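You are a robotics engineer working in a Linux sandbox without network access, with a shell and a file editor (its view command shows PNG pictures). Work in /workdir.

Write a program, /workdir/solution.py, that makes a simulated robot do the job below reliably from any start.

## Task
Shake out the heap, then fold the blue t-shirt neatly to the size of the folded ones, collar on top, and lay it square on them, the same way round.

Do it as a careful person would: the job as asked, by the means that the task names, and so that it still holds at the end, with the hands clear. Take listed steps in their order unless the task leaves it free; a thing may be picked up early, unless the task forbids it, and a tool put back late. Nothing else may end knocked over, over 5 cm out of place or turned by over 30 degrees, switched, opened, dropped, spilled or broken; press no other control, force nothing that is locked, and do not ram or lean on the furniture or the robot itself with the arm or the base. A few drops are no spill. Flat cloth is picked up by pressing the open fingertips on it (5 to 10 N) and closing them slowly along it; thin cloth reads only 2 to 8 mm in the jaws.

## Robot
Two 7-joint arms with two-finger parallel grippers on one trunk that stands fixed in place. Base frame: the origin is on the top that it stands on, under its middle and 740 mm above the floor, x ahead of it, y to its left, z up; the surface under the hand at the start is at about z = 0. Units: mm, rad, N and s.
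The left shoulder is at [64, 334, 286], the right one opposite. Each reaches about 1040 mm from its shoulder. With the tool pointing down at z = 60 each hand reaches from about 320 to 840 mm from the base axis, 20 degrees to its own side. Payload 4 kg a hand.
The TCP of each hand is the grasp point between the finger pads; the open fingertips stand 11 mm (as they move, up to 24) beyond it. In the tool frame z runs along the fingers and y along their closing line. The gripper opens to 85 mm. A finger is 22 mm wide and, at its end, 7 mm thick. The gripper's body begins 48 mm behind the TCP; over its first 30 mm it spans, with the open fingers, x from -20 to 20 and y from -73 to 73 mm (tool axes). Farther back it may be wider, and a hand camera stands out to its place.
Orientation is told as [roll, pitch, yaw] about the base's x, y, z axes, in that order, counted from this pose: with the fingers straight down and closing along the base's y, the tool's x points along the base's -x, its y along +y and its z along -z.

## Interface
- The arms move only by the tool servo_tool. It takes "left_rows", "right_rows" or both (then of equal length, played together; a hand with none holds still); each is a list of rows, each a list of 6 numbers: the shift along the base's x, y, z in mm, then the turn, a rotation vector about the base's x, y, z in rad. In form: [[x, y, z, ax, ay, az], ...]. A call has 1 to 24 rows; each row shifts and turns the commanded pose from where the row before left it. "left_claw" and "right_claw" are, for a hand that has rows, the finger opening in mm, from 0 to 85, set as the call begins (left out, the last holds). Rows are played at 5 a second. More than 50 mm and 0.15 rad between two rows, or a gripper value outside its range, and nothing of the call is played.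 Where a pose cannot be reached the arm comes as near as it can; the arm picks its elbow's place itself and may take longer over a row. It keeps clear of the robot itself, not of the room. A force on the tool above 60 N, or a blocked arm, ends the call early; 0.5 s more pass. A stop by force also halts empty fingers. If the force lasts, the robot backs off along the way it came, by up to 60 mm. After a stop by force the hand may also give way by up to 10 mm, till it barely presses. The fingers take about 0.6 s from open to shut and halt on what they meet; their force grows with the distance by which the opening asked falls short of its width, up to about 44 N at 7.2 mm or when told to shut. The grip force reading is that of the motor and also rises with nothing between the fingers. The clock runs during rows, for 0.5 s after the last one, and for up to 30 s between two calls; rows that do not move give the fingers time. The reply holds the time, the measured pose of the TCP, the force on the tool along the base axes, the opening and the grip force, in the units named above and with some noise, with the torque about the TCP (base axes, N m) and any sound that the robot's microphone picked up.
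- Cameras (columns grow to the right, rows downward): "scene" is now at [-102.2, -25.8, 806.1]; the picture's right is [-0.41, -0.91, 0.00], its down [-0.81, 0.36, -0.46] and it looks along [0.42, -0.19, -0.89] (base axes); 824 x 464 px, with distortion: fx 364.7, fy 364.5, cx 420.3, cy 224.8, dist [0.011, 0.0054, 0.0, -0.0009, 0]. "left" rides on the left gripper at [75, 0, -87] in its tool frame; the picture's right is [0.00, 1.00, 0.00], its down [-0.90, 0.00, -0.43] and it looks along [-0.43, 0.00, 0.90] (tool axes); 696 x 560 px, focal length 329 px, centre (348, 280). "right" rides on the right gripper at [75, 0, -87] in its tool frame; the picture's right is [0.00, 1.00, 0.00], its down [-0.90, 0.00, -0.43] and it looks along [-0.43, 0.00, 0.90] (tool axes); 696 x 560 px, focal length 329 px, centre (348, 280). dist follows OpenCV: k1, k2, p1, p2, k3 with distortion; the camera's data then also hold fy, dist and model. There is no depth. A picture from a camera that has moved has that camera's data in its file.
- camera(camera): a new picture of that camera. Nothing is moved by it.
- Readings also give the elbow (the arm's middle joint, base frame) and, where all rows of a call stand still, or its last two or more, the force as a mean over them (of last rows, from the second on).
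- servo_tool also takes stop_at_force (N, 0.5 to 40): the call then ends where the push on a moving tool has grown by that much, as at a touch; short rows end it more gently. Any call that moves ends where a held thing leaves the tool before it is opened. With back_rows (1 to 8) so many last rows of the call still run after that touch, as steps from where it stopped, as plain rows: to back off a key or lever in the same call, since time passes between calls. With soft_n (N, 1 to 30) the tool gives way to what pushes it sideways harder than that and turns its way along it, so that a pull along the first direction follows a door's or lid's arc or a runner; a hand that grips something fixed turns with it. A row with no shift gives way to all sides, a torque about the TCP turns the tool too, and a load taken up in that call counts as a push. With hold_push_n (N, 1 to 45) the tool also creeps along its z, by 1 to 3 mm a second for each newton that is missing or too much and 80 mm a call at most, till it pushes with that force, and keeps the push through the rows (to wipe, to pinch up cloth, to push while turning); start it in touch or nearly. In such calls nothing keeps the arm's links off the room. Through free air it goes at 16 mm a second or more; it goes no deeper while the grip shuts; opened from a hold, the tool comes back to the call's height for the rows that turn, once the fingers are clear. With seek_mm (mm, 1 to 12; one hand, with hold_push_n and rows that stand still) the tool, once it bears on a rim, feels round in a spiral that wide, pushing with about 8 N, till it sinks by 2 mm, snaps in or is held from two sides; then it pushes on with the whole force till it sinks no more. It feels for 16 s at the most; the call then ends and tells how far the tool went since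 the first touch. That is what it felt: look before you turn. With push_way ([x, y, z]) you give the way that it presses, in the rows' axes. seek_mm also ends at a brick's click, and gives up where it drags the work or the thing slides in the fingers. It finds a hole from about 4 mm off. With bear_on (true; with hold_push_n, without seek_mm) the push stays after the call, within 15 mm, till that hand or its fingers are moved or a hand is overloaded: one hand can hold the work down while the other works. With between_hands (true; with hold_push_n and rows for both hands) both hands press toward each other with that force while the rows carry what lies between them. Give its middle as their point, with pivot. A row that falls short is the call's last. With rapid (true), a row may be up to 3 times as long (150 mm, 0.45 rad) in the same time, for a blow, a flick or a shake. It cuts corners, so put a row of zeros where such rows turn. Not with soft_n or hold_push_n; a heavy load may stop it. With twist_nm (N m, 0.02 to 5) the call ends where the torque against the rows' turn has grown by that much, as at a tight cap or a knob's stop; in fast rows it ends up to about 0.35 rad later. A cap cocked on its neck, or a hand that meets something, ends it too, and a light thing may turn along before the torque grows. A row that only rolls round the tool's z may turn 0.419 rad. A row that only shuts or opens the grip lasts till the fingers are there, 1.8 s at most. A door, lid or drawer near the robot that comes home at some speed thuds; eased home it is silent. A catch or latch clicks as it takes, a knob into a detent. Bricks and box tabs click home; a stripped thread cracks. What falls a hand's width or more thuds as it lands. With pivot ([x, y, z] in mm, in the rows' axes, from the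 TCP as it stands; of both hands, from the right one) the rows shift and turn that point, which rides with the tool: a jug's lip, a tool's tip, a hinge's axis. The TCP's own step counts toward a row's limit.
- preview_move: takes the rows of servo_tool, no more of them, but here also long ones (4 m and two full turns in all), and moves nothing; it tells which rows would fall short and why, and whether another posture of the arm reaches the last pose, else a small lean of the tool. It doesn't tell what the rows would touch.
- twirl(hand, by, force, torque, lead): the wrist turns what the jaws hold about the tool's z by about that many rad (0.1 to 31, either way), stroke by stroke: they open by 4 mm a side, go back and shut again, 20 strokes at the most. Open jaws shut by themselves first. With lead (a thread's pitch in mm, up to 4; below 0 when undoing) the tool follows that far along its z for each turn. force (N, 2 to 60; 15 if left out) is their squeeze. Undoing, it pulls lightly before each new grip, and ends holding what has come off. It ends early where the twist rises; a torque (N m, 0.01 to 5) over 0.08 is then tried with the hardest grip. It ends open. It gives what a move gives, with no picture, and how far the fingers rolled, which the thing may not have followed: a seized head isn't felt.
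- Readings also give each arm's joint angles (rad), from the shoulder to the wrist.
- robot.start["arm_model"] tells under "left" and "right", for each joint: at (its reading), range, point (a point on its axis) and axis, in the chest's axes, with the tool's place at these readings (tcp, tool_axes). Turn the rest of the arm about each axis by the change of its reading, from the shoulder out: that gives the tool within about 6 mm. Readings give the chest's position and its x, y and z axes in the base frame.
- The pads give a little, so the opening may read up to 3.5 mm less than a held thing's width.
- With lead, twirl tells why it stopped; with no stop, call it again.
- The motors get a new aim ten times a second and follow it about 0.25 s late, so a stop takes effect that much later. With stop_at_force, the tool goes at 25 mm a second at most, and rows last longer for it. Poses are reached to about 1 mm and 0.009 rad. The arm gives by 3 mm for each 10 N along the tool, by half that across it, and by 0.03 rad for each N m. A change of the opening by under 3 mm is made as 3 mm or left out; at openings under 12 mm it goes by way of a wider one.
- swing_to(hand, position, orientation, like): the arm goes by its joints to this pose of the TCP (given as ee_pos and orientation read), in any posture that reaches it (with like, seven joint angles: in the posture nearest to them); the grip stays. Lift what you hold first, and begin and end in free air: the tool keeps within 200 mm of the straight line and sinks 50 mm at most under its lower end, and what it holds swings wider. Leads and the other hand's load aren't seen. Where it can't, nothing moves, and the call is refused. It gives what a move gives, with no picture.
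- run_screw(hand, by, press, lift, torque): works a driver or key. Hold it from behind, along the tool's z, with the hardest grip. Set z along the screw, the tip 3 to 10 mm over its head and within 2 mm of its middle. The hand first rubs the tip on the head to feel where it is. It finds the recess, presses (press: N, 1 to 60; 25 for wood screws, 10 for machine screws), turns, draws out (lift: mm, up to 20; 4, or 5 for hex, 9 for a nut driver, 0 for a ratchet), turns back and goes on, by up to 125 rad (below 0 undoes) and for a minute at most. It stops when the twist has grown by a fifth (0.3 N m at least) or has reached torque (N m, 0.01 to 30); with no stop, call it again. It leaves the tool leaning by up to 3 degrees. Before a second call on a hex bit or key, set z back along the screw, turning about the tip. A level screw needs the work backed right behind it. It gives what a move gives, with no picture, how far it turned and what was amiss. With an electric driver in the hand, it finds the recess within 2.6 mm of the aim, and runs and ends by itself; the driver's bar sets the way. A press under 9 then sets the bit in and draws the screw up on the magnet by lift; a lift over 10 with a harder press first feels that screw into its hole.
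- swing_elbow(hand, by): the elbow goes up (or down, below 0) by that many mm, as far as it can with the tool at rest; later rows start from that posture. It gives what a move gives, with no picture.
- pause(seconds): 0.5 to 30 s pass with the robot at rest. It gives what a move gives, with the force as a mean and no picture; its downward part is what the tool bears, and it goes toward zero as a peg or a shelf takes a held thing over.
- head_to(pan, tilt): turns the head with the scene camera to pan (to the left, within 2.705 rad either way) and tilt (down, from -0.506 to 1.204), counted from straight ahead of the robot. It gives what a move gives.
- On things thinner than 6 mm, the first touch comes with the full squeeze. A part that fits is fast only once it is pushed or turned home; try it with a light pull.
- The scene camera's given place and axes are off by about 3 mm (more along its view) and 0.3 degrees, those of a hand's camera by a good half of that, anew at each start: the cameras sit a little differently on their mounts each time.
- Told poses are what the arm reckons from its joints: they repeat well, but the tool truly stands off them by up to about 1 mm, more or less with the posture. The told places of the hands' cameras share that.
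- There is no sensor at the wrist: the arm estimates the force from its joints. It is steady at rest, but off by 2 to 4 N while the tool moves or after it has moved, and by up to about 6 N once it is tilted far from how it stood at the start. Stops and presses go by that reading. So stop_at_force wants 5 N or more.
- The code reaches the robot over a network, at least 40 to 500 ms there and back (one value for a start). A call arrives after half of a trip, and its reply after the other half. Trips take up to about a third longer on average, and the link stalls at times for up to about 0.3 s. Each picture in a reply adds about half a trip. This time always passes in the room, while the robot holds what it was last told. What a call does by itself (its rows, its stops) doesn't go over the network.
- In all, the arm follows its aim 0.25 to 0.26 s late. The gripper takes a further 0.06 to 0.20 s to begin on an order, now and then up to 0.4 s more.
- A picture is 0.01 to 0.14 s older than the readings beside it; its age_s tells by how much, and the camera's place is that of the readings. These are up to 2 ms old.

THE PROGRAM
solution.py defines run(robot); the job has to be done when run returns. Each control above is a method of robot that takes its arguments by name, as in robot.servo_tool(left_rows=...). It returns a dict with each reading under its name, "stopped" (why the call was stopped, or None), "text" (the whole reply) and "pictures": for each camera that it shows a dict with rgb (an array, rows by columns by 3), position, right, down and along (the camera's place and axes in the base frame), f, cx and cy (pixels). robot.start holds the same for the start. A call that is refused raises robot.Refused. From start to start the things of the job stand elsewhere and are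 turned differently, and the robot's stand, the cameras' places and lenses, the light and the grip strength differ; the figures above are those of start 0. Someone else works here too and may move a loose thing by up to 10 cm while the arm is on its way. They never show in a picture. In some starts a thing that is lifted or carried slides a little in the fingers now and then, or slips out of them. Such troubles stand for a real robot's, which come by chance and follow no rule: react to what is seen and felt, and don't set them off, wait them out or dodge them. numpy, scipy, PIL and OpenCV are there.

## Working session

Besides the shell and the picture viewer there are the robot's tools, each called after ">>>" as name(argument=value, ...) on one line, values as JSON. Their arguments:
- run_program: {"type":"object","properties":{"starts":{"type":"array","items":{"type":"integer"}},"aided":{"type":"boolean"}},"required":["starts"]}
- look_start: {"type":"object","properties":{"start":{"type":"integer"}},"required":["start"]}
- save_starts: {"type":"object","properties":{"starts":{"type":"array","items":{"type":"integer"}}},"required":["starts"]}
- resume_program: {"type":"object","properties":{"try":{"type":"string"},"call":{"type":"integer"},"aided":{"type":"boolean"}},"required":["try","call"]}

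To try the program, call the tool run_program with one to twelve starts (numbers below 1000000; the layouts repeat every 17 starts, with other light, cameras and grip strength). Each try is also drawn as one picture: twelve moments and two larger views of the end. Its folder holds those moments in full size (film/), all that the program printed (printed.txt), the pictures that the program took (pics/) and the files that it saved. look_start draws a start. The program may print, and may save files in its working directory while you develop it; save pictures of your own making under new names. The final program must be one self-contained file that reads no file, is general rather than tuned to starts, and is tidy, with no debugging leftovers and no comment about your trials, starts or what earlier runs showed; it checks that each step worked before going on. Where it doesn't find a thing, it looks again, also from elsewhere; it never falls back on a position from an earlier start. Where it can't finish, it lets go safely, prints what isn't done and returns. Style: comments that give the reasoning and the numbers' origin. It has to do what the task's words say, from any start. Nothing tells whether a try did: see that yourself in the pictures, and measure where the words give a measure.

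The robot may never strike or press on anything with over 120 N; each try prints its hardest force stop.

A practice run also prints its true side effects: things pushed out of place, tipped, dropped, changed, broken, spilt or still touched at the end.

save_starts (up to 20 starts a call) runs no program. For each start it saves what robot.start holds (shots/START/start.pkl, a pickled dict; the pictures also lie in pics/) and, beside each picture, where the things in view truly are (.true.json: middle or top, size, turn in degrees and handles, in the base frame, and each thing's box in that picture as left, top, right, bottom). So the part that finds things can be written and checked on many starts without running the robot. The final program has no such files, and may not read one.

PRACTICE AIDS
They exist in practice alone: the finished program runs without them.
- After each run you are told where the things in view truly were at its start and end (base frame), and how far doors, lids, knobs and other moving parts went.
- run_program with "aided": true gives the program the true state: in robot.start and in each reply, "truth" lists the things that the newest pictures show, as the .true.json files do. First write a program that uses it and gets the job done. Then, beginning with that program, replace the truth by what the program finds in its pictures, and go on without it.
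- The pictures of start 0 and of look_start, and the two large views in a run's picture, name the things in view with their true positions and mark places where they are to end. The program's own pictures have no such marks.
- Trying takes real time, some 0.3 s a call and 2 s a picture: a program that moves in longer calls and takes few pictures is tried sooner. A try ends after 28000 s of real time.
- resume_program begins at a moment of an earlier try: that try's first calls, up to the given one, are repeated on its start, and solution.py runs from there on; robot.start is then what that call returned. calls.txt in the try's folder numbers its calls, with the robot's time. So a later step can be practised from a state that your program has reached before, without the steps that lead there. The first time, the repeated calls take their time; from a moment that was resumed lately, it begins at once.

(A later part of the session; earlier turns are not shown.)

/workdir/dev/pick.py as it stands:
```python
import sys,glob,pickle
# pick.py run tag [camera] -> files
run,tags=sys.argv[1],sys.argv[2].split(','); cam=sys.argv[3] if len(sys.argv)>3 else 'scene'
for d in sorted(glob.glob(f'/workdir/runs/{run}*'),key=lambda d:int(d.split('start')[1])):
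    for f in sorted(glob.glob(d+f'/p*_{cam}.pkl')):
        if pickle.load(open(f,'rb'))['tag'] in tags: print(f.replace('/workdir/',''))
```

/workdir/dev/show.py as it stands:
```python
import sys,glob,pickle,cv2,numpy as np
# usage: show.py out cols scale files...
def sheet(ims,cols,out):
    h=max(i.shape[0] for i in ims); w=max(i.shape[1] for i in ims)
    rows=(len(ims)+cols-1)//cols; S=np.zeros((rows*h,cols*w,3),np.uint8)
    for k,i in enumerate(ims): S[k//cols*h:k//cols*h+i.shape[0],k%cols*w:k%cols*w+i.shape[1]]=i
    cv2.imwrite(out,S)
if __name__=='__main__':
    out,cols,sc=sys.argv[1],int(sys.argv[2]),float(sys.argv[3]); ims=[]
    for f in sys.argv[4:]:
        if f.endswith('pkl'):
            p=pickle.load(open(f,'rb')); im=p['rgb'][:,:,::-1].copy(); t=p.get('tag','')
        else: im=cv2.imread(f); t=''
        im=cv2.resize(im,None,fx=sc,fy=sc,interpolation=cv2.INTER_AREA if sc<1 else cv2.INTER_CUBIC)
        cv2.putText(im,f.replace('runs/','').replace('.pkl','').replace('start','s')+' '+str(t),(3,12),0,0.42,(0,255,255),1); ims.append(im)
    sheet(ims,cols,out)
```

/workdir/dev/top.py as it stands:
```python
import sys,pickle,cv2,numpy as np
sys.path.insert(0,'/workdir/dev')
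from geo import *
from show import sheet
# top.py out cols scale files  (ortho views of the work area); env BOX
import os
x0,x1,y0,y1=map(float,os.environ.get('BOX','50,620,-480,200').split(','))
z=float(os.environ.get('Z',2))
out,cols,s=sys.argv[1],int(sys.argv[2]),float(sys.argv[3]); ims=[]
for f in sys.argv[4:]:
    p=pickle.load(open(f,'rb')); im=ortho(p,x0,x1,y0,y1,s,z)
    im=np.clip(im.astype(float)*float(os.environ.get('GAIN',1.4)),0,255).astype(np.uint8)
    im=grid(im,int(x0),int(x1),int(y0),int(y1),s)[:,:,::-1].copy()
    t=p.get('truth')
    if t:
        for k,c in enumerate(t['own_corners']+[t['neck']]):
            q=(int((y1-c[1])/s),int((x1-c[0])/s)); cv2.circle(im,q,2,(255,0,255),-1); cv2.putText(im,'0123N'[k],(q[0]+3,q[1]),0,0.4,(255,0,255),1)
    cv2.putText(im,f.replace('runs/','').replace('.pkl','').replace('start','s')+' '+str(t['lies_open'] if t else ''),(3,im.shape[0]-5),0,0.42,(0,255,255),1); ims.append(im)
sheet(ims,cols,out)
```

View /tmp/a.png

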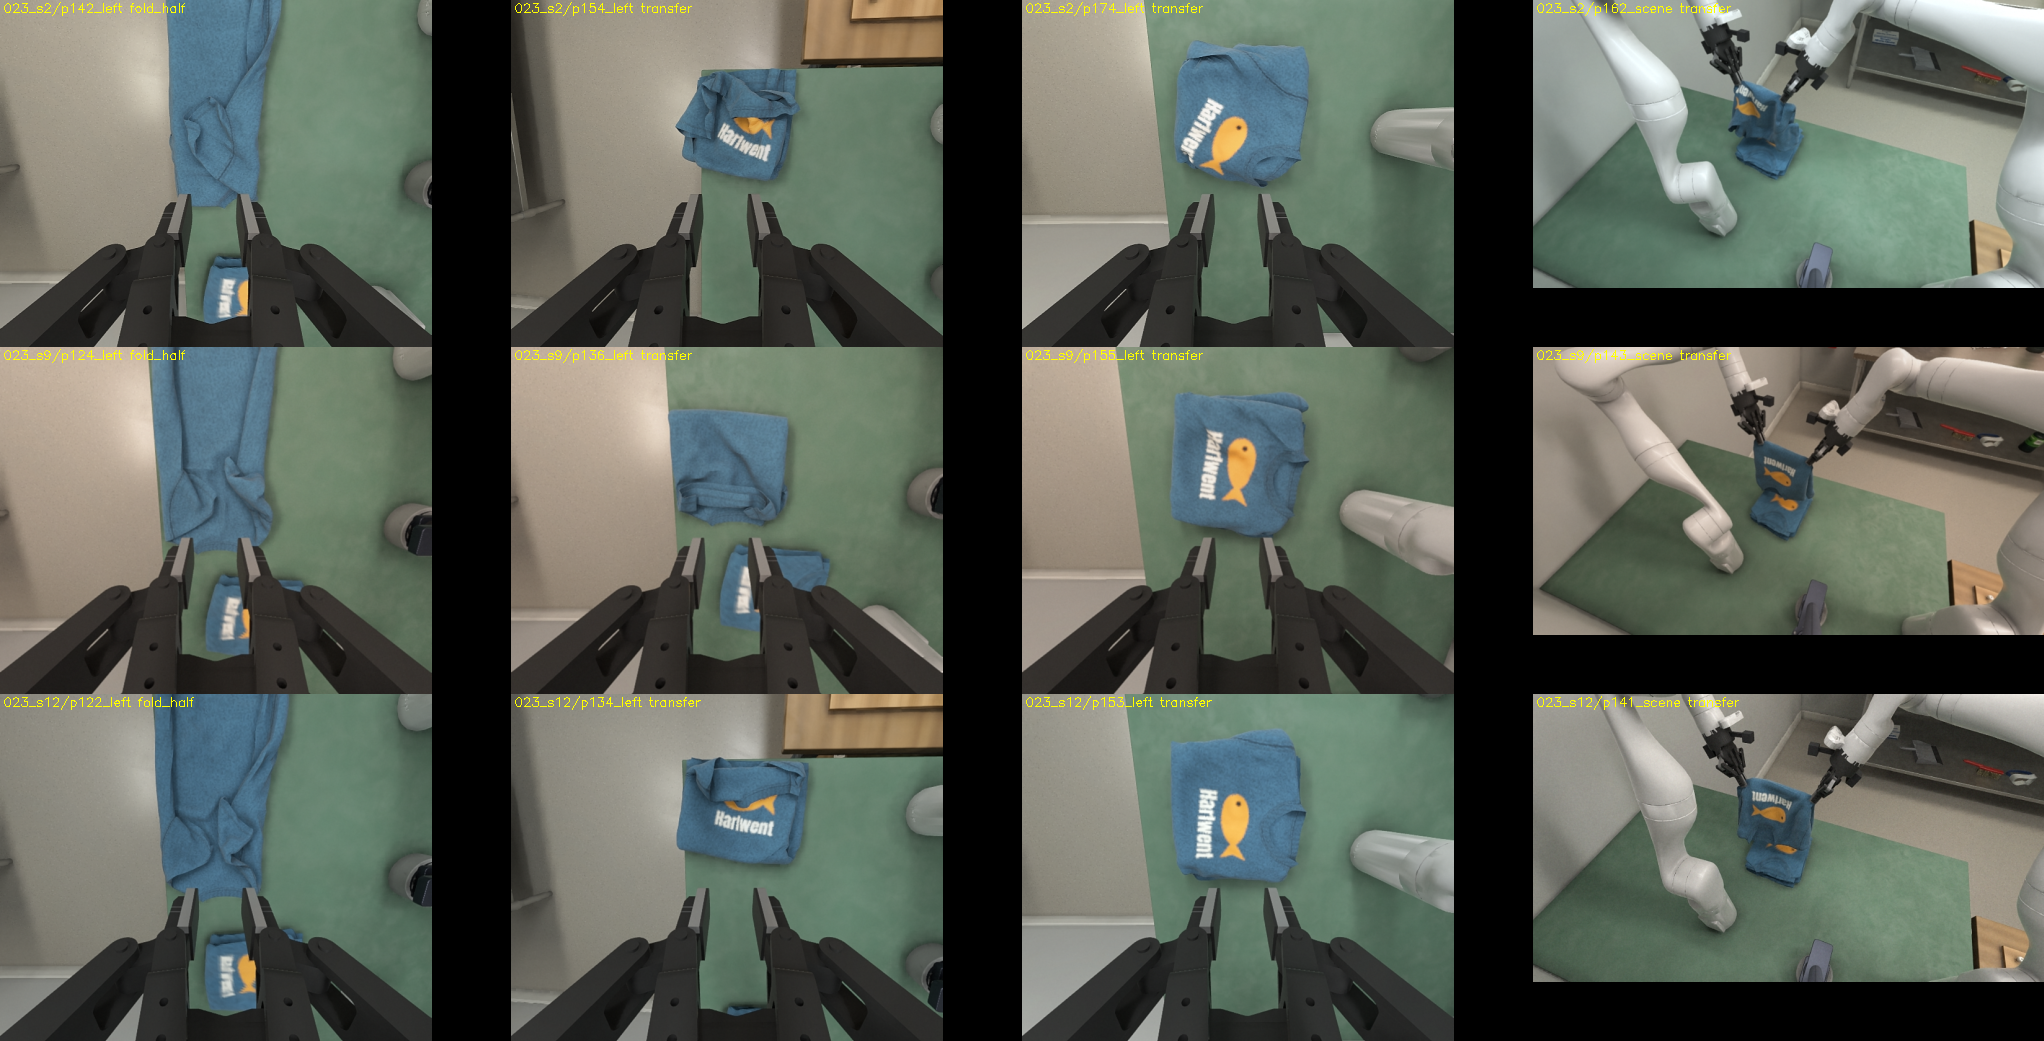

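View /tmp/b.png

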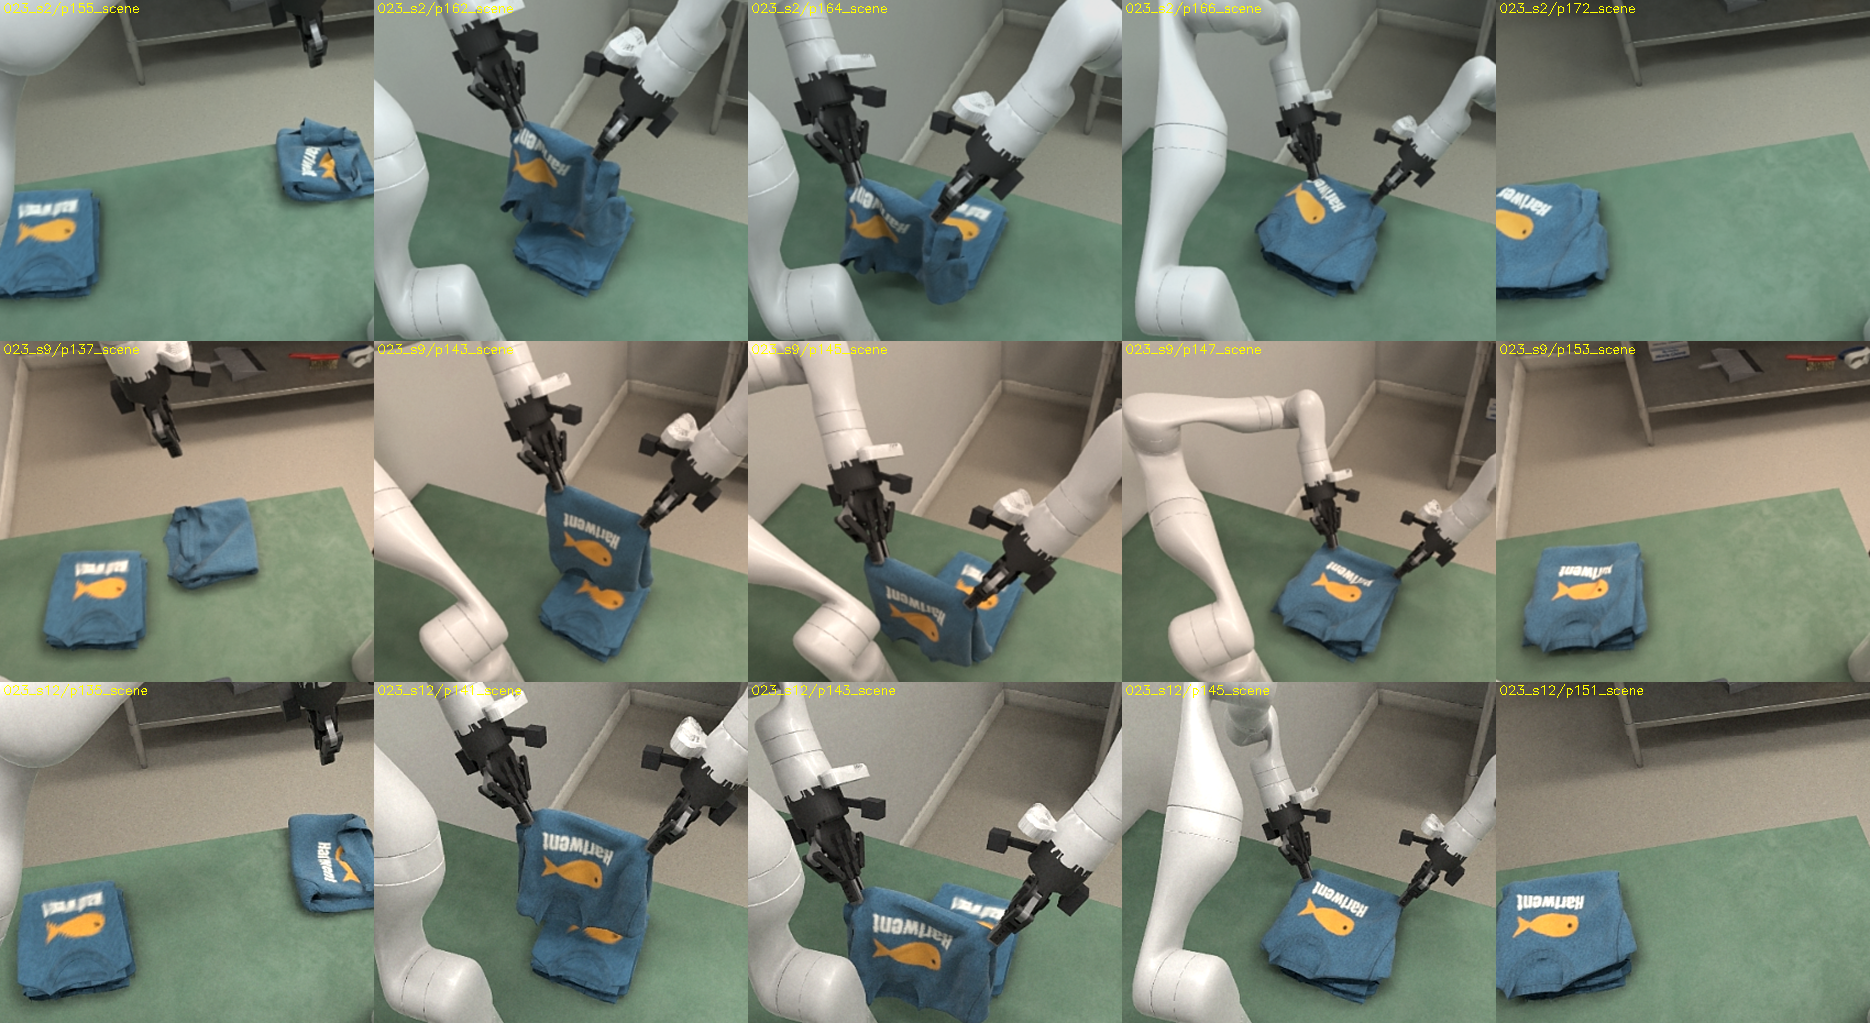

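```bash
cd /workdir && GAIN=1.2 BOX=180,520,70,420 Z=40 python3 dev/top.py /tmp/a1.png 2 0.75 runs/023_start9/p008_left.pkl runs/023_start12/p008_left.pkl;  GAIN=1.2 BOX=180,520,70,420 Z=52 python3 dev/top.py /tmp/a2.png 2 0.75 runs/023_start9/p155_left.pkl runs/023_start12/p153_left.pkl; python3 dev/show.py /tmp/a.png 1 1 /tmp/a1.png /tmp/a2.png; sed -n '/== pull_straight/,$p' runs/023_start9/log.txt | cut -c1-200 | head -150
```

```text
== pull_straight @105 []
#106 servo_tool t 267.1 real 1718 {} 2 
      l [642.3, -49.6, 36.2] F [-0.6, 1.3, 1.0] op 3.2 2.9 [-2.2, -1.2, -2.1, 1.2, -1.3, 1.2, 1.8]
      r [570.0, -397.0, 35.6] F [-0.1, 1.4, 0.6] op 3.2 20.9 [-0.6, 0.9, -0.5, 1.7, 0.2, 0.6, 1.7]
#107 camera t None real 1722 {'camera': 'scene'} 0 
      truth [[573.0, -405.0, 18.0], [273.0, -412.0, 2.0], [268.0, -45.0, 1.0], [642.0, -52.0, 6.0]] [423.0, 59.0, 3.0] 0.9 26.0
laid [434.1  68.8] -0.8467656824858808 print 0.0 collar 1.0 near [-4. -1.  1.  1. -1.  1.  1. -1.  2. -0. -1.  3.  2.  2. -1.] grips [array([213.7, 121.7]), array([146.1, 457.3])]
== fold_side @107 [1]
#108 servo_tool t 271.7 real 1748 {} 10 
      l [431.8, -46.1, 32.1] F [1.7, 0.6, 2.0] op 3.2 3.0 [-1.6, -1.1, -2.0, 2.1, -1.9, 0.7, 2.3]
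      r [496.2, -395.8, 32.5] F [-0.1, 0.9, 2.0] op 2.9 20.8 [-0.9, 0.8, -0.6, 2.2, 0.3, -0.1, 1.9]
#109 camera t None real 1752 {'camera': 'scene'} 0 
      truth [[506.0, -404.0, 16.0], [273.0, -412.0, 2.0], [268.0, -45.0, 1.0], [444.0, -47.0, 4.0]] [420.0, 61.0, 2.0] 0.76 26.0
outline v 153.0 478.0 
   near [ -40.  -37.  -49.  -90. -164. -165. -167. -167. -166. -166. -163.] 
   far  [ -6. 119. 119. 120. 118. 115. 113. 116. 116. 118.  73.]
#110 servo_tool t 274.1 real 1765 {'left_claw': 28, 'right_claw': 28} 1 
      l [432.0, -45.9, 32.7] F [1.53, 0.57, 2.77] op 28.0 0.1 [-1.6, -1.1, -2.0, 2.1, -1.9, 0.7, 2.3]
      r [496.5, -395.5, 32.6] F [-0.59, 1.7, 1.67] op 27.5 0.1 [-0.9, 0.8, -0.6, 2.2, 0.3, -0.1, 1.9]
#111 servo_tool t 276.6 real 1773 {} 4 
      l [431.9, -44.3, 159.3] F [0.1, 1.8, 0.1] op 28.0 0.0 [-1.4, -0.8, -1.8, 2.0, -1.4, 0.7, 2.0]
      r [495.8, -395.7, 159.5] F [-0.6, 0.0, 0.2] op 28.0 0.0 [-1.1, 0.5, -1.0, 2.1, 0.2, 0.3, 1.8]
#112 camera t None real 1774 {'camera': 'scene'} 0 
      truth [[507.0, -404.0, 14.0], [273.0, -412.0, 2.0], [268.0, -45.0, 1.0], [438.0, -46.0, 5.0]] [415.0, 63.0, 2.0] 0.76 26.0
outline v 108.0 479.0 
   near [ -32. -112. -201. -163. -165. -166. -168. -167. -165. -166. -166. -165.] 
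   far  [ 64. 100. 111. 117. 119. 120. 118. 117. 115. 114. 114. 115.]
== take_near_side @112 [9]
#113 camera t None real 1776 {'camera': 'scene'} 0 
      truth [[507.0, -404.0, 14.0], [273.0, -412.0, 2.0], [268.0, -45.0, 1.0], [438.0, -46.0, 5.0]] [415.0, 63.0, 2.0] 0.76 26.0
#114 servo_tool t 281.2 real 1783 {'left_claw': 32, 'right_claw': 32} 10 
      l [241.9, -119.6, 26.4] F [-0.3, 0.6, 5.4] op 32.3 0.4 [-1.4, -1.0, -2.1, 1.9, -1.2, 0.9, 1.5]
      r [276.3, -405.0, 26.8] F [0.2, 1.1, 3.4] op 32.0 0.3 [-1.3, 0.8, -0.7, 2.3, 0.3, 0.5, 1.9]
#115 servo_tool t 282.8 real 1793 {'hold_push_n': 6, 'push_way': [0, 0, -1]} 3 
      l [241.7, -119.6, 26.5] F [-0.32, 0.92, 5.58] op 32.0 0.1 [-1.4, -1.0, -2.1, 1.9, -1.2, 0.9, 1.5]
      r [276.4, -405.0, 26.7] F [-0.31, 1.22, 6.28] op 32.0 0.8 [-1.3, 0.8, -0.7, 2.3, 0.3, 0.5, 1.9]
#116 servo_tool t 289.2 real 1844 {'hold_push_n': 6, 'push_way': [0, 0, -1], 'left_claw': 0, 'right_claw': 0} 3 
      l [242.4, -119.7, 27.6] F [0.92, 0.89, 6.47] op 4.8 3.0 [-1.4, -1.0, -2.1, 1.9, -1.2, 0.9, 1.5]
      r [276.3, -405.0, 27.3] F [-1.26, -0.09, 6.7] op 4.5 2.8 [-1.3, 0.8, -0.7, 2.3, 0.3, 0.5, 1.9]
near {'left': array([172.7, 195.2]), 'right': array([134.8, 465.2])}
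== fold_side @116 [-1]
#117 servo_tool t 292.0 real 1866 {} 8 
      l [409.7, -120.3, 31.6] F [0.7, -0.3, 1.0] op 4.8 3.4 [-2.2, -1.2, -2.3, 1.0, -1.1, 1.7, 1.4]
      r [365.8, -405.0, 29.8] F [0.8, 1.2, 3.3] op 4.5 3.8 [-0.8, 1.0, -0.6, 1.7, 0.2, 1.1, 1.6]
#118 camera t None real 1870 {'camera': 'scene'} 0 
      truth [[502.0, -407.0, 14.0], [353.0, -414.0, 7.0], [334.0, -100.0, 27.0], [437.0, -47.0, 5.0]] [413.0, 60.0, 2.0] 0.57 67.0
outline v 4.0 485.0 
   near [ -84. -103. -107. -107. -102. -100.  -99.  -99.  -98. -100. -101. -103. -105. -106. -104.  -99.] 
   far  [ 76.  85.  65.  71.  78.  98. -29. 117. 116. 114. 115. 113. 112. 110. 110. 111.]
#119 servo_tool t 294.2 real 1885 {'left_claw': 28, 'right_claw': 28} 1 
      l [409.7, -120.9, 33.0] F [-0.22, -0.76, 2.32] op 27.5 0.1 [-2.2, -1.2, -2.3, 1.0, -1.1, 1.7, 1.4]
      r [366.3, -405.3, 30.9] F [-0.35, 0.93, 4.36] op 28.8 0.0 [-0.8, 1.0, -0.6, 1.7, 0.2, 1.1, 1.6]
#120 servo_tool t 296.1 real 1897 {} 4 
      l [409.6, -119.4, 160.6] F [-0.6, -0.4, 3.2] op 28.0 0.0 [-2.2, -1.1, -2.2, 0.9, -1.0, 1.8, 1.2]
      r [365.8, -404.9, 157.5] F [1.8, 0.3, 0.3] op 28.0 0.1 [-0.8, 0.8, -0.7, 1.7, 0.1, 1.4, 1.6]
start 9
== fold_half @120 [False]
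#121 swing_to t 302.5 real 1903 {'hand': 'left', 'position': [470.0, 338.21, 352.55], 'orientation': [0.0, 0.35, 1.57], 'like': [-0.5, 0.5, -0.5, 1.5, -0.3, 1.3, 1.6]} 0 
      l [470.1, 338.8, 352.0] F [1.0, 0.0, 0.5] op 28.0 0.0 [-0.6, 0.3, -0.5, 1.4, -0.2, 1.5, 1.7]
#122 swing_to t 305.0 real 1906 {'hand': 'right', 'position': [470.0, -488.21, 352.55], 'orientation': [0.0, 0.35, -1.57], 'like': [-0.5, 0.5, -0.5, 1.5, -0.3, 1.3, 1.6]} 0 
      r [469.9, -488.6, 352.4] F [0.1, 1.0, 0.5] op 28.0 0.1 [-0.8, 0.5, -0.4, 1.2, -0.1, 1.6, 2.0]
#123 servo_tool t 308.0 real 1907 {} 10 
      l [431.0, -73.3, 340.8] F [1.5, -0.2, 1.4] op 27.5 0.1 [0.5, 0.5, -0.6, 1.1, 0.2, 1.4, 0.6]
#124 camera t None real 1909 {'camera': 'left'} 0 
      truth [[504.0, -406.0, 14.0], [358.0, -410.0, 14.0], [333.0, -100.0, 26.0], [438.0, -48.0, 5.0]] [413.0, 60.0, 2.0] 0.57 66.0
#125 camera t None real 1911 {'camera': 'scene'} 0 
      truth [[504.0, -406.0, 14.0], [358.0, -410.0, 14.0], [333.0, -100.0, 26.0], [438.0, -48.0, 5.0]] [413.0, 60.0, 2.0] 0.57 66.0
outline v 4.0 484.0 
   near [ -84. -103. -107. -105. -100. -100.  -97.  -97.  -98. -100. -101. -103. -105. -106. -108. -105.] 
   far  [ 78. 113. 113. 114. 114. 114. 117. 117. 118. 118. 117. 113. 112. 112. 112. 113.]
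corners {'left': array([-92.6, 465. ]), 'right': array([ 87.7, 463.3])}
#126 servo_tool t 313.4 real 1916 {'left_claw': 32, 'right_claw': 32} 13 
      l [339.4, -392.3, 31.4] F [-0.9, 0.3, 2.2] op 32.0 0.0 [1.1, 1.3, -0.4, 0.6, 0.3, 1.1, 0.3]
      r [519.4, -406.3, 32.2] F [-0.3, 0.4, 0.8] op 32.0 0.1 [-0.6, 0.8, -0.4, 1.7, 0.0, 0.7, 1.8]
#127 servo_tool t 314.9 real 1924 {'hold_push_n': 6, 'push_way': [0, 0, -1]} 3 
      l [339.5, -392.7, 29.0] F [0.19, 1.27, 2.72] op 32.0 1.0 [1.1, 1.3, -0.4, 0.6, 0.3, 1.1, 0.3]
      r [519.8, -406.5, 29.0] F [-0.15, 0.98, 2.06] op 32.0 1.0 [-0.6, 0.8, -0.4, 1.7, 0.0, 0.7, 1.8]
#128 servo_tool t 321.4 real 1970 {'hold_push_n': 6, 'push_way': [0, 0, -1], 'left_claw': 0, 'right_claw': 0} 3 
      l [341.3, -393.1, 29.7] F [0.83, -0.05, 6.17] op 7.2 10.5 [1.1, 1.3, -0.4, 0.6, 0.3, 1.0, 0.3]
      r [519.1, -406.9, 28.9] F [-0.85, 0.22, 5.53] op 6.1 5.5 [-0.6, 0.8, -0.4, 1.7, 0.0, 0.7, 1.8]
#129 servo_tool t 325.6 real 1997 {} 16 
      l [348.5, 20.6, 39.2] F [1.2, -0.9, 5.7] op 6.7 9.9 [0.3, 0.7, -0.5, 2.1, 0.3, 0.2, 0.6]
      r [529.4, 3.4, 39.2] F [-0.5, 0.8, 3.8] op 5.1 3.6 [0.3, 0.9, -0.3, 1.5, 0.1, 0.6, 1.0]
#130 camera t None real 2002 {'camera': 'scene'} 0 
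      truth [[529.0, 7.0, 13.0], [357.0, 3.0, 14.0], [332.0, -59.0, 21.0], [439.0, -37.0, 4.0]] [414.0, 67.0, 4.0] 0.27 45.0
outline v 23.0 213.0 
   near [-124. -123. -116. -114. -111. -108.] 
   far  [-99. -17. 114. 121. 123. 126.]
#131 servo_tool t 327.8 real 2014 {'left_claw': 28, 'right_claw': 28} 1 
      l [348.0, 21.1, 37.7] F [0.77, 0.52, 4.41] op 27.5 0.2 [0.3, 0.7, -0.5, 2.1, 0.3, 0.2, 0.6]
      r [529.4, 3.2, 38.7] F [-0.39, 0.88, 2.64] op 28.0 0.1 [0.3, 0.9, -0.3, 1.5, 0.1, 0.6, 1.0]
#132 servo_tool t 329.8 real 2027 {} 4 
      l [348.2, 20.4, 167.3] F [1.2, 1.1, 1.3] op 27.5 0.0 [0.1, 0.4, -0.7, 2.0, 0.1, 0.6, 0.7]
      r [529.0, 3.3, 169.9] F [0.3, 0.6, 0.9] op 28.0 0.1 [0.3, 0.7, -0.4, 1.4, 0.0, 0.9, 1.0]
#133 swing_to t 334.1 real 2032 {'hand': 'left', 'position': [470.0, 338.21, 352.55], 'orientation': [0.0, 0.35, 1.57], 'like': [-0.5, 0.5, -0.5, 1.5, -0.3, 1.3, 1.6]} 0 
      l [469.8, 338.9, 352.2] F [-1.2, -1.5, 1.6] op 27.5 0.0 [-0.6, 0.3, -0.5, 1.4, -0.2, 1.5, 1.7]
#134 swing_to t 338.2 real 2035 {'hand': 'right', 'position': [470.0, -488.21, 352.55], 'orientation': [0.0, 0.35, -1.57], 'like': [-0.5, 0.5, -0.5, 1.5, -0.3, 1.3, 1.6]} 0 
      r [469.8, -488.5, 352.6] F [0.5, 0.1, -0.1] op 28.0 0.1 [-0.8, 0.5, -0.4, 1.2, -0.1, 1.6, 2.0]
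== transfer @134 [1]
#135 servo_tool t 341.6 real 2038 {} 8 
      l [439.1, 4.3, 341.2] F [0.6, 0.5, 1.5] op 27.5 0.2 [0.3, 0.4, -0.6, 1.3, 0.1, 1.4, 0.8]
#136 camera t None real 2039 {'camera': 'left'} 0 
      truth [[515.0, 10.0, 35.0], [385.0, 31.0, 36.0], [332.0, -61.0, 20.0], [439.0, -38.0, 5.0]] [414.0, 68.0, 2.0] 0.27 56.0
#137 camera t None real 2040 {'camera': 'scene'} 0 
      truth [[515.0, 10.0, 35.0], [385.0, 31.0, 36.0], [332.0, -61.0, 20.0], [439.0, -38.0, 5.0]] [414.0, 68.0, 2.0] 0.27 56.0
outline v -8.0 217.0 
   near [ -90. -121. -121. -116. -114. -111. -108.] 
   far  [ 70. 119. 115. 116. 121. 121. 122.]
corners {'left': array([-80.6, 195.1]), 'right': array([ 93.7, 200.7])}
#138 servo_tool t 347.4 real 2048 {'left_claw': 32, 'right_claw': 32} 17 
      l [347.2, -128.0, 36.8] F [-0.8, 0.6, 6.8] op 32.0 0.5 [1.6, 0.9, 0.5, 1.8, 0.2, 0.4, -1.4]
      r [543.4, -138.0, 34.9] F [0.5, 0.0, 2.5] op 32.0 0.0 [0.1, 1.2, -0.6, 1.0, 0.4, 1.5, 2.6]
#139 servo_tool t 349.0 real 2061 {'hold_push_n': 6, 'push_way': [0, 0, -1]} 3 
      l [346.9, -128.0, 37.2] F [-0.45, 0.72, 6.49] op 32.0 1.4 [1.6, 0.8, 0.5, 1.8, 0.2, 0.4, -1.4]
      r [542.9, -138.2, 30.9] F [0.36, 0.53, 1.57] op 32.0 0.3 [0.1, 1.2, -0.6, 1.0, 0.4, 1.5, 2.6]
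#140 servo_tool t 351.7 real 2078 {'hold_push_n': 6, 'push_way': [0, 0, -1], 'left_claw': 0, 'right_claw': 0} 3 
      l [347.7, -127.7, 38.2] F [-0.55, 1.52, 6.13] op 8.0 18.3 [1.6, 0.8, 0.5, 1.8, 0.2, 0.4, -1.4]
      r [543.9, -137.4, 30.9] F [1.59, 2.15, 5.25] op 6.4 20.4 [0.1, 1.2, -0.6, 0.9, 0.4, 1.5, 2.6]
#141 servo_tool t 358.3 real 2122 {} 24 
      l [387.3, 322.8, 330.1] F [0.5, 0.0, 0.6] op 6.7 15.4 [2.0, -0.9, 1.4, 1.6, 0.4, 1.7, 1.0]
      r [361.8, 128.3, 321.4] F [0.7, -0.2, 0.4] op 5.1 20.6 [0.4, 0.5, -0.5, 1.4, -0.3, 1.1, 0.7]
#142 head_to t 360.2 real 2129 {'pan': 0.35, 'tilt': 0.95} 0 
#143 camera t None real 2132 {'camera': 'scene'} 0 
      truth [[375.0, 130.0, 92.0], [414.0, 337.0, 79.0], [390.0, 329.0, 182.0], [356.0, 222.0, 152.0]] [347.0, 272.0, 79.0] 0.1 320.0
#144 servo_tool t 364.3 real 2147 {} 8 
      l [220.4, 346.4, 302.3] F [0.3, 0.7, 1.2] op 6.7 15.7 [1.7, -0.9, 1.3, 2.0, 0.2, 1.7, 0.9]
      r [193.6, 151.2, 300.6] F [0.7, 0.5, 0.4] op 5.1 20.3 [0.4, 0.4, -0.7, 1.7, -0.5, 0.9, 0.6]
#145 camera t None real 2149 {'camera': 'scene'} 0 
      truth [[194.0, 149.0, 73.0], [234.0, 356.0, 51.0], [213.0, 350.0, 155.0], [182.0, 241.0, 131.0]] [172.0, 291.0, 57.0] 0.11 298.0
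#146 servo_tool t 368.9 real 2170 {} 14 
      l [455.3, 314.1, 77.7] F [0.3, 1.4, 4.6] op 7.2 16.3 [2.4, -1.4, 1.8, 1.5, 0.7, 1.6, 1.0]
      r [428.5, 119.0, 75.2] F [-1.5, -0.5, 3.0] op 5.6 20.4 [0.3, 1.0, -0.5, 1.4, -0.3, 0.9, 1.0]
#147 camera t None real 2173 {'camera': 'scene'} 0 
      truth [[220.0, 136.0, 44.0], [250.0, 371.0, 2.0], [312.0, 331.0, 46.0], [290.0, 239.0, 66.0]] [217.0, 282.0, 42.0] 0.31 77.0
#148 servo_tool t 371.2 real 2183 {'left_claw': 28, 'right_claw': 28} 1 
      l [455.5, 314.1, 76.7] F [0.42, 0.63, 3.94] op 28.0 0.0 [2.4, -1.4, 1.8, 1.5, 0.7, 1.6, 1.0]
      r [428.9, 119.2, 75.0] F [-0.07, -0.16, 1.25] op 28.5 0.1 [0.3, 1.0, -0.5, 1.4, -0.3, 0.9, 1.0]
#149 servo_tool t 373.1 real 2189 {} 4 
      l [456.0, 314.8, 208.6] F [1.2, 0.7, 1.8] op 28.0 0.0 [2.3, -1.2, 1.7, 1.4, 0.5, 1.8, 1.0]
      r [428.8, 119.7, 205.3] F [1.3, 0.9, -0.5] op 28.5 0.1 [0.3, 0.8, -0.5, 1.3, -0.4, 1.1, 0.9]
#150 swing_to t 381.8 real 2193 {'hand': 'left', 'position': [470.0, 338.21, 352.55], 'orientation': [0.0, 0.35, 1.57], 'like': [-0.5, 0.5, -0.5, 1.5, -0.3, 1.3, 1.6]} 0 
      l [470.4, 338.0, 352.4] F [-0.1, -0.3, 1.5] op 28.0 0.1 [-0.6, 0.3, -0.5, 1.4, -0.2, 1.5, 1.7]
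#151 swing_to t 386.2 real 2195 {'hand': 'right', 'position': [470.0, -488.21, 352.55], 'orientation': [0.0, 0.35, -1.57], 'like': [-0.5, 0.5, -0.5, 1.5, -0.3, 1.3, 1.6]} 0 
      r [470.0, -489.3, 352.8] F [0.9, 1.8, -0.5] op 28.5 0.0 [-0.8, 0.5, -0.4, 1.2, -0.1, 1.7, 2.0]
#152 head_to t 388.1 real 2196 {'pan': -0.2, 'tilt': 1.05} 0 
#153 camera t None real 2197 {'camera': 'scene'} 0 
      truth [[220.0, 136.0, 43.0], [250.0, 371.0, 2.0], [311.0, 331.0, 46.0], [288.0, 239.0, 66.0]] [216.0, 281.0, 41.0] 0.32 79.0
#154 servo_tool t 390.7 real 2198 {} 4 
      l [330.1, 290.5, 340.7] F [0.4, 0.0, 1.3] op 28.0 0.1 [-0.6, -0.1, -0.5, 1.8, -0.2, 1.4, 1.7]
#155 camera t None real 2199 {'camera': 'left'} 0 
```

View /tmp/a.png

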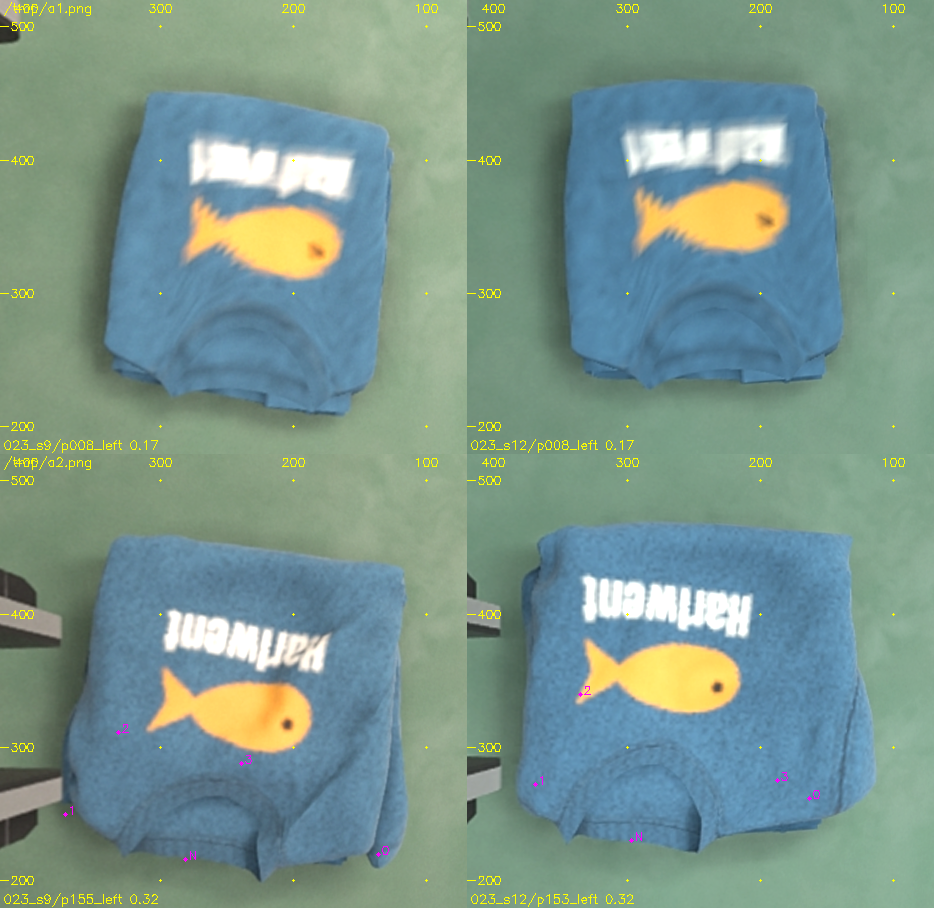

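```bash
cd /workdir && python3 dev/top.py /tmp/a.png 6 2.2 $(python3 dev/pick.py 023 take_sleeve); tail -32 runs/023_start0/log.txt | head -16 | cut -c1-220; for s in 0 1 2 3 5 9 12 13; do echo "--- $s"; awk '/^diagonal/{print} /left_claw.: 0/&&/hold_push/{getline; print $0} /== hold_side/{getline;getline;a=$0;getline; print "HOLD",a; print "HOLD",$0}' runs/023_start$s/log.txt | cut -c1-95; done
```

```text
      l [174.3, -70.2, 28.2] F [3.63, 1.77, 6.25] op 0.8 43.7 [1.2, 0.6, -0.1, 2.3, 0.2, -0.2, 0.1]
      r [311.8, -418.5, 28.4] F [0.4, -0.69, 5.76] op 3.9 6.7 [-1.0, 0.7, -0.5, 2.2, 0.2, 0.5, 2.1]
near {'left': array([218.2, 131.2]), 'right': array([114. , 473.7])}
== hold_side @127 []
#128 servo_tool t 284.9 real 1978 {} 16 
      l [399.9, 22.1, 620.6] F [3.4, 0.4, -0.7] op 0.0 40.3 [-0.3, 0.3, -1.1, 0.8, -0.2, 1.7, 0.8]
      r [395.9, -351.0, 514.2] F [-1.5, -2.1, 0.8] op 3.5 6.0 [-1.4, 0.1, -0.8, 1.4, -0.6, 1.8, 1.9]
Traceback (most recent call last):
  File "solution.py", line 853, in run
    if not STATES and 'experiment' not in globals(): _run(r)
                                                     ~~~~^^^
  File "solution.py", line 787, in run
    axes, grips = job.open_out(job.pick_heap())
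                  ~~~~~~~~~~~~^^^^^^^^^^^^^^^^^
  File "solution.py", line 769, in open_out
    self.hold_side(grips)
--- 0
diagonal 1.0 1 [ 290.7 -305.3] 133.78080704072963 107932.0
      l [224.0, -96.7, 27.3] F [1.55, 0.94, 6.27] op 2.3 43.9 [1.2, 0.7, 0.2, 2.0, -0.5, 0.4, -
diagonal 0.8117647058823529 -1 [315.9  24.2] 47.165955581658636 93088.0
      l [251.6, -180.0, 27.2] F [3.07, 2.72, 5.93] op 3.9 7.9 [0.9, 0.8, -0.4, 1.6, 0.4, 0.6, 0
diagonal 0.9058823529411765 -1 [329.3  59.3] 40.142373706714636 113660.0
      l [241.4, -134.6, 27.2] F [0.89, 0.56, 6.63] op 3.1 43.9 [0.9, 0.8, -0.4, 1.8, 0.4, 0.5, 
HOLD       l [399.7, 40.4, 555.3] F [1.5, 1.7, 0.4] op 2.7 43.8 [-0.3, 0.2, -0.7, 1.1, -0.5, 1.
HOLD       r [395.6, -350.3, 518.2] F [-0.8, -0.2, -0.4] op 2.3 43.9 [-1.5, 0.2, -1.0, 1.3, -0.
      l [174.3, -70.2, 28.2] F [3.63, 1.77, 6.25] op 0.8 43.7 [1.2, 0.6, -0.1, 2.3, 0.2, -0.2, 
HOLD       l [399.9, 22.1, 620.6] F [3.4, 0.4, -0.7] op 0.0 40.3 [-0.3, 0.3, -1.1, 0.8, -0.2, 1
HOLD       r [395.9, -351.0, 514.2] F [-1.5, -2.1, 0.8] op 3.5 6.0 [-1.4, 0.1, -0.8, 1.4, -0.6,
--- 1
diagonal 0.9411764705882353 1 [ 307.1 -335.4] 134.75094022201645 90228.0
      l [236.9, -128.7, 27.4] F [0.26, 0.09, 5.73] op 1.9 40.8 [1.3, 0.7, 0.3, 1.8, -0.6, 0.5, 
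diagonal 0.611764705882353 -1 [367.1  21.4] 33.146621799733374 105076.0
      l [221.3, -284.8, 27.9] F [-0.4, 1.31, 6.14] op 4.0 7.2 [1.1, 1.0, -0.3, 1.3, 0.4, 0.8, 0
diagonal 0.8235294117647058 -1 [259.4 -22.9] 48.70398425017942 117960.0
      l [201.8, -227.9, 28.8] F [0.19, 0.82, 6.0] op 3.1 4.2 [1.1, 0.9, -0.4, 1.5, 0.4, 0.6, 0.
HOLD       l [400.5, 40.4, 556.5] F [-0.6, 1.2, 0.1] op 1.9 40.8 [-0.3, 0.2, -0.7, 1.1, -0.5, 1
HOLD       r [395.0, -348.8, 519.8] F [1.9, -1.1, -0.9] op 2.8 41.4 [-1.6, 0.2, -1.1, 1.3, -0.5
      l [205.6, -70.3, 30.2] F [0.1, 0.86, 6.2] op 4.7 12.5 [0.9, 0.7, -0.2, 2.3, 0.3, -0.1, 0.
HOLD       l [399.9, -1.5, 600.1] F [-2.3, 1.9, -0.5] op 4.7 12.9 [-0.3, 0.4, -1.2, 0.9, -0.1, 
HOLD       r [394.6, -348.2, 516.2] F [0.4, -1.5, -0.6] op 3.7 10.1 [-1.4, 0.1, -0.9, 1.3, -0.6
HOLD       l [399.5, -0.5, 599.7] F [-0.5, 0.7, -0.4] op 4.3 10.8 [-2.1, -0.3, -1.9, 0.9, -1.1,
HOLD       r [395.3, -348.9, 515.4] F [1.1, -2.1, 0.8] op 3.7 9.3 [-1.5, 0.1, -0.9, 1.3, -0.6, 
--- 2
diagonal 1.0 1 [ 263.7 -303.1] 127.38275773832137 112400.0
      l [220.1, -88.6, 27.4] F [-0.96, -0.75, 5.76] op 3.4 5.8 [1.2, 0.7, 0.2, 2.0, -0.5, 0.4, 
diagonal 0.9294117647058824 -1 [310.3  29.9] 40.784373843645355 99128.0
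      l [223.5, -165.2, 27.7] F [-0.14, 0.87, 5.72] op 3.0 11.7 [0.9, 0.8, -0.4, 1.7, 0.4, 0.5,
HOLD       l [399.2, 40.1, 558.1] F [-1.4, -0.4, -3.1] op 3.0 11.1 [-0.3, 0.2, -0.7, 1.1, -0.5,
HOLD       r [393.9, -349.3, 517.5] F [0.3, -0.9, 1.7] op 2.3 41.4 [-1.3, 0.1, -0.7, 1.4, -0.7,
      l [174.9, -54.9, 28.3] F [-0.11, 1.71, 5.55] op 4.2 5.4 [1.2, 0.6, -0.1, 2.4, 0.2, -0.2, 
HOLD       l [399.5, 33.1, 609.8] F [-0.9, -0.1, -3.1] op 3.4 4.2 [-0.4, 0.3, -1.1, 0.9, -0.2, 
HOLD       r [393.6, -349.3, 515.3] F [1.7, -2.0, 0.5] op 2.3 42.1 [-1.4, 0.1, -0.8, 1.4, -0.7,
      l [183.1, -34.8, 28.3] F [-0.23, 0.08, 6.22] op 4.2 7.3 [1.0, 0.6, -0.2, 2.4, 0.2, -0.1, 
HOLD       l [399.2, 49.4, 576.1] F [-1.2, 0.0, -3.9] op 4.2 6.3 [-0.5, 0.3, -1.1, 1.1, -0.3, 1
HOLD       r [393.3, -349.2, 515.0] F [0.0, -1.1, 0.0] op 1.9 41.8 [-1.4, 0.1, -0.8, 1.4, -0.6,
      l [205.8, -94.0, 27.1] F [0.82, -0.09, 5.78] op 2.3 41.7 [-1.4, -0.9, -2.2, 2.0, -1.2, 0.
      l [415.1, 28.6, 29.1] F [-1.15, 0.0, 5.76] op 3.4 5.5 [0.2, 0.8, -0.5, 1.9, 0.2, 0.4, 0.9
      l [406.2, -231.8, 35.4] F [-0.59, 0.97, 5.81] op 5.3 42.1 [1.3, 1.0, 0.2, 1.3, 0.4, 0.7, 
--- 3
diagonal 0.611764705882353 1 [ 359.9 -371.5] 147.84331674659805 86860.0
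      l [203.2, -48.4, 27.5] F [-0.1, -0.67, 6.19] op 4.3 5.6 [1.0, 0.6, -0.3, 2.1, 0.4, 0.2, -
diagonal 0.9294117647058824 -1 [256.1  20.7] 50.46331202830399 94880.0
      l [204.7, -186.6, 27.2] F [1.22, -0.08, 5.94] op 3.2 8.5 [1.0, 0.8, -0.4, 1.7, 0.4, 0.5, 
diagonal 0.9294117647058824 -1 [305.8  67.3] 41.92387775384075 97388.0
      l [223.5, -130.2, 27.5] F [0.74, -1.1, 6.03] op 3.2 27.7 [0.9, 0.8, -0.4, 1.8, 0.4, 0.5, 
HOLD       l [398.9, 39.7, 558.6] F [1.1, -4.9, -2.7] op 3.2 27.7 [-0.3, 0.2, -0.7, 1.1, -0.5, 
HOLD       r [394.0, -350.3, 517.7] F [0.8, 2.2, -1.1] op 2.4 27.7 [-1.4, 0.1, -0.8, 1.4, -0.7,
      l [141.2, -66.1, 28.4] F [0.61, 0.63, 6.32] op 1.9 28.3 [1.3, 0.6, -0.0, 2.4, 0.0, -0.2, 
HOLD       l [399.1, -6.3, 600.3] F [-1.3, -2.3, -2.5] op 1.6 28.3 [-0.1, 0.3, -0.8, 0.9, -0.4,
HOLD       r [395.0, -350.7, 515.2] F [1.1, -0.2, 0.8] op 2.7 28.0 [-1.3, 0.1, -0.7, 1.4, -0.7,
HOLD       l [399.2, -7.3, 600.2] F [0.3, -4.2, -3.5] op 1.6 27.9 [-0.1, 0.3, -0.8, 0.9, -0.4, 
HOLD       r [394.9, -350.5, 515.1] F [1.8, 0.4, -0.4] op 2.4 27.8 [-1.3, 0.1, -0.7, 1.4, -0.7,
--- 5
diagonal 0.9529411764705882 1 [ 309.2 -326.4] 139.05707003587628 105544.0
      l [223.5, -125.8, 26.9] F [-1.39, -0.96, 5.88] op 2.2 12.7 [1.3, 0.7, 0.2, 1.9, -0.5, 0.5
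diagonal 0.8470588235294118 -1 [339.2  13. ] 42.964316886581834 105252.0
      l [261.5, -186.1, 28.5] F [0.82, -1.08, 5.73] op 4.4 12.5 [0.9, 0.9, -0.4, 1.6, 0.3, 0.6,
HOLD       l [398.1, 37.9, 558.4] F [1.5, -4.7, -2.4] op 4.1 10.0 [-0.3, 0.2, -0.7, 1.1, -0.5, 
HOLD       r [394.9, -346.3, 518.5] F [4.3, 4.5, -3.5] op 1.9 43.9 [-1.4, 0.1, -0.8, 1.4, -0.7,
HOLD       l [397.5, 37.9, 558.9] F [2.8, -4.9, -2.8] op 3.7 8.0 [-0.4, 0.2, -0.9, 1.1, -0.4, 1
HOLD       r [394.9, -347.3, 518.5] F [3.2, 5.1, -2.6] op 1.9 44.0 [-1.4, 0.1, -0.8, 1.3, -0.7,
diagonal 0.8705882352941177 1 [ 336.5 -355.8] 146.3010914018209 100452.0
      l [225.9, -168.8, 27.0] F [0.81, 1.49, 5.97] op 2.2 43.5 [1.4, 0.8, 0.3, 1.7, -0.6, 0.6, 
--- 9
diagonal 0.9647058823529412 1 [ 285.5 -339.6] 138.7623365105338 104584.0
      l [201.3, -138.1, 27.2] F [1.36, 1.2, 6.02] op 1.9 20.9 [1.3, 0.7, 0.2, 1.9, -0.5, 0.5, -
diagonal 0.8117647058823529 -1 [309.4  23.4] 40.874198871394626 111944.0
      l [223.7, -172.8, 27.4] F [1.24, -1.87, 5.96] op 4.5 6.4 [1.0, 0.8, -0.4, 1.7, 0.4, 0.5, 
HOLD       l [399.5, 39.5, 554.5] F [-1.5, 0.2, -0.2] op 4.0 4.9 [-0.3, 0.2, -0.7, 1.2, -0.5, 1
HOLD       r [393.7, -350.2, 517.3] F [-0.9, 1.6, 0.6] op 1.9 21.1 [-1.3, 0.1, -0.7, 1.4, -0.7,
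      l [187.8, -73.1, 28.0] F [-0.65, 0.41, 5.73] op 3.2 3.5 [1.0, 0.6, -0.2, 2.3, 0.2, -0.1, 
HOLD       l [400.2, 12.8, 584.7] F [-0.7, 0.7, -0.6] op 3.2 3.4 [-0.4, 0.3, -1.1, 1.0, -0.2, 1
HOLD       r [393.5, -349.9, 514.1] F [-0.3, 0.0, 0.8] op 4.5 2.1 [-1.4, 0.1, -0.8, 1.4, -0.6, 
      l [242.4, -119.7, 27.6] F [0.92, 0.89, 6.47] op 4.8 3.0 [-1.4, -1.0, -2.1, 1.9, -1.2, 0.9
      l [341.3, -393.1, 29.7] F [0.83, -0.05, 6.17] op 7.2 10.5 [1.1, 1.3, -0.4, 0.6, 0.3, 1.0,
      l [347.7, -127.7, 38.2] F [-0.55, 1.52, 6.13] op 8.0 18.3 [1.6, 0.8, 0.5, 1.8, 0.2, 0.4, 
--- 12
diagonal 0.9411764705882353 -1 [368.1   8.5] 38.91817090941813 76440.0
      l [275.7, -184.7, 27.8] F [-0.13, -0.86, 6.16] op 4.3 7.4 [0.9, 0.9, -0.4, 1.6, 0.3, 0.6,
diagonal 0.788235294117647 -1 [322.2  34.6] 45.085558417135495 110772.0
      l [250.6, -167.4, 27.2] F [0.88, 1.16, 5.98] op 4.8 4.1 [0.9, 0.8, -0.4, 1.7, 0.4, 0.5, 0
HOLD       l [399.9, 40.1, 553.2] F [0.4, 0.5, -0.2] op 4.3 2.5 [-0.3, 0.2, -0.7, 1.2, -0.5, 1.
HOLD       r [393.2, -349.9, 517.5] F [2.0, -2.7, -3.1] op 1.9 30.0 [-1.3, 0.1, -0.7, 1.4, -0.7
      l [187.0, -97.4, 27.9] F [0.97, 0.23, 5.7] op 3.1 13.3 [1.1, 0.7, -0.1, 2.2, 0.2, -0.1, 0
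HOLD       l [399.4, -3.1, 589.3] F [0.9, 0.4, -0.7] op 2.9 12.3 [-0.3, 0.3, -1.0, 0.9, -0.3, 1
HOLD       r [394.7, -350.2, 513.9] F [2.0, -2.9, -1.8] op 3.6 7.1 [-1.4, 0.1, -0.8, 1.4, -0.6,
      l [233.5, -112.4, 27.9] F [1.9, 0.21, 5.62] op 4.8 8.1 [-1.4, -1.0, -2.1, 1.9, -1.3, 1.0,
      l [367.9, 43.5, 27.3] F [2.13, 0.69, 5.88] op 3.6 10.5 [0.3, 0.7, -0.4, 2.1, 0.2, 0.3, 0.
      l [331.3, -245.2, 30.0] F [1.74, -0.45, 6.25] op 6.8 13.9 [1.5, 1.0, 0.2, 1.4, 0.4, 0.7, 
--- 13
diagonal 0.9764705882352941 1 [ 275.5 -298.3] 130.04128128355276 100300.0
      l [222.5, -86.8, 26.9] F [0.45, -0.63, 6.31] op 4.8 4.3 [1.2, 0.7, 0.1, 2.0, -0.5, 0.4, -
diagonal 0.5764705882352941 -1 [390.4  95.3] 27.56032128022349 109792.0
      l [211.0, -202.6, 27.3] F [0.83, 0.71, 5.95] op 4.4 23.8 [1.1, 0.8, -0.3, 1.6, 0.4, 0.6, 
diagonal 0.9764705882352941 -1 [258.   27.1] 48.81490687593587 117880.0
      l [199.5, -178.1, 27.4] F [0.66, -0.08, 6.09] op 4.4 3.0 [1.0, 0.8, -0.4, 1.7, 0.4, 0.5, 
HOLD       l [399.3, 40.6, 554.4] F [-2.1, -3.1, 1.2] op 4.4 2.5 [-0.3, 0.2, -0.7, 1.2, -0.5, 1
HOLD       r [392.6, -349.7, 520.0] F [0.7, 0.4, 0.4] op 3.1 10.8 [-1.5, 0.1, -1.0, 1.3, -0.6, 
      l [157.9, -56.5, 27.8] F [0.64, -1.71, 6.38] op 3.1 23.3 [1.2, 0.6, -0.1, 2.3, 0.3, -0.1,
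HOLD       l [400.9, 20.5, 611.2] F [-0.6, -1.1, -0.2] op 3.1 24.0 [-0.3, 0.3, -1.0, 0.9, -0.3,
HOLD       r [393.2, -348.6, 514.8] F [1.3, 1.5, -0.7] op 3.1 24.0 [-1.3, 0.1, -0.8, 1.3, -0.6,
HOLD       l [399.5, 19.5, 610.7] F [-0.8, -2.2, 1.0] op 3.1 23.8 [-0.2, 0.3, -0.9, 0.9, -0.3, 
HOLD       r [392.0, -348.6, 515.4] F [1.5, -0.3, 0.2] op 2.7 24.4 [-1.3, 0.1, -0.8, 1.3, -0.6,
```

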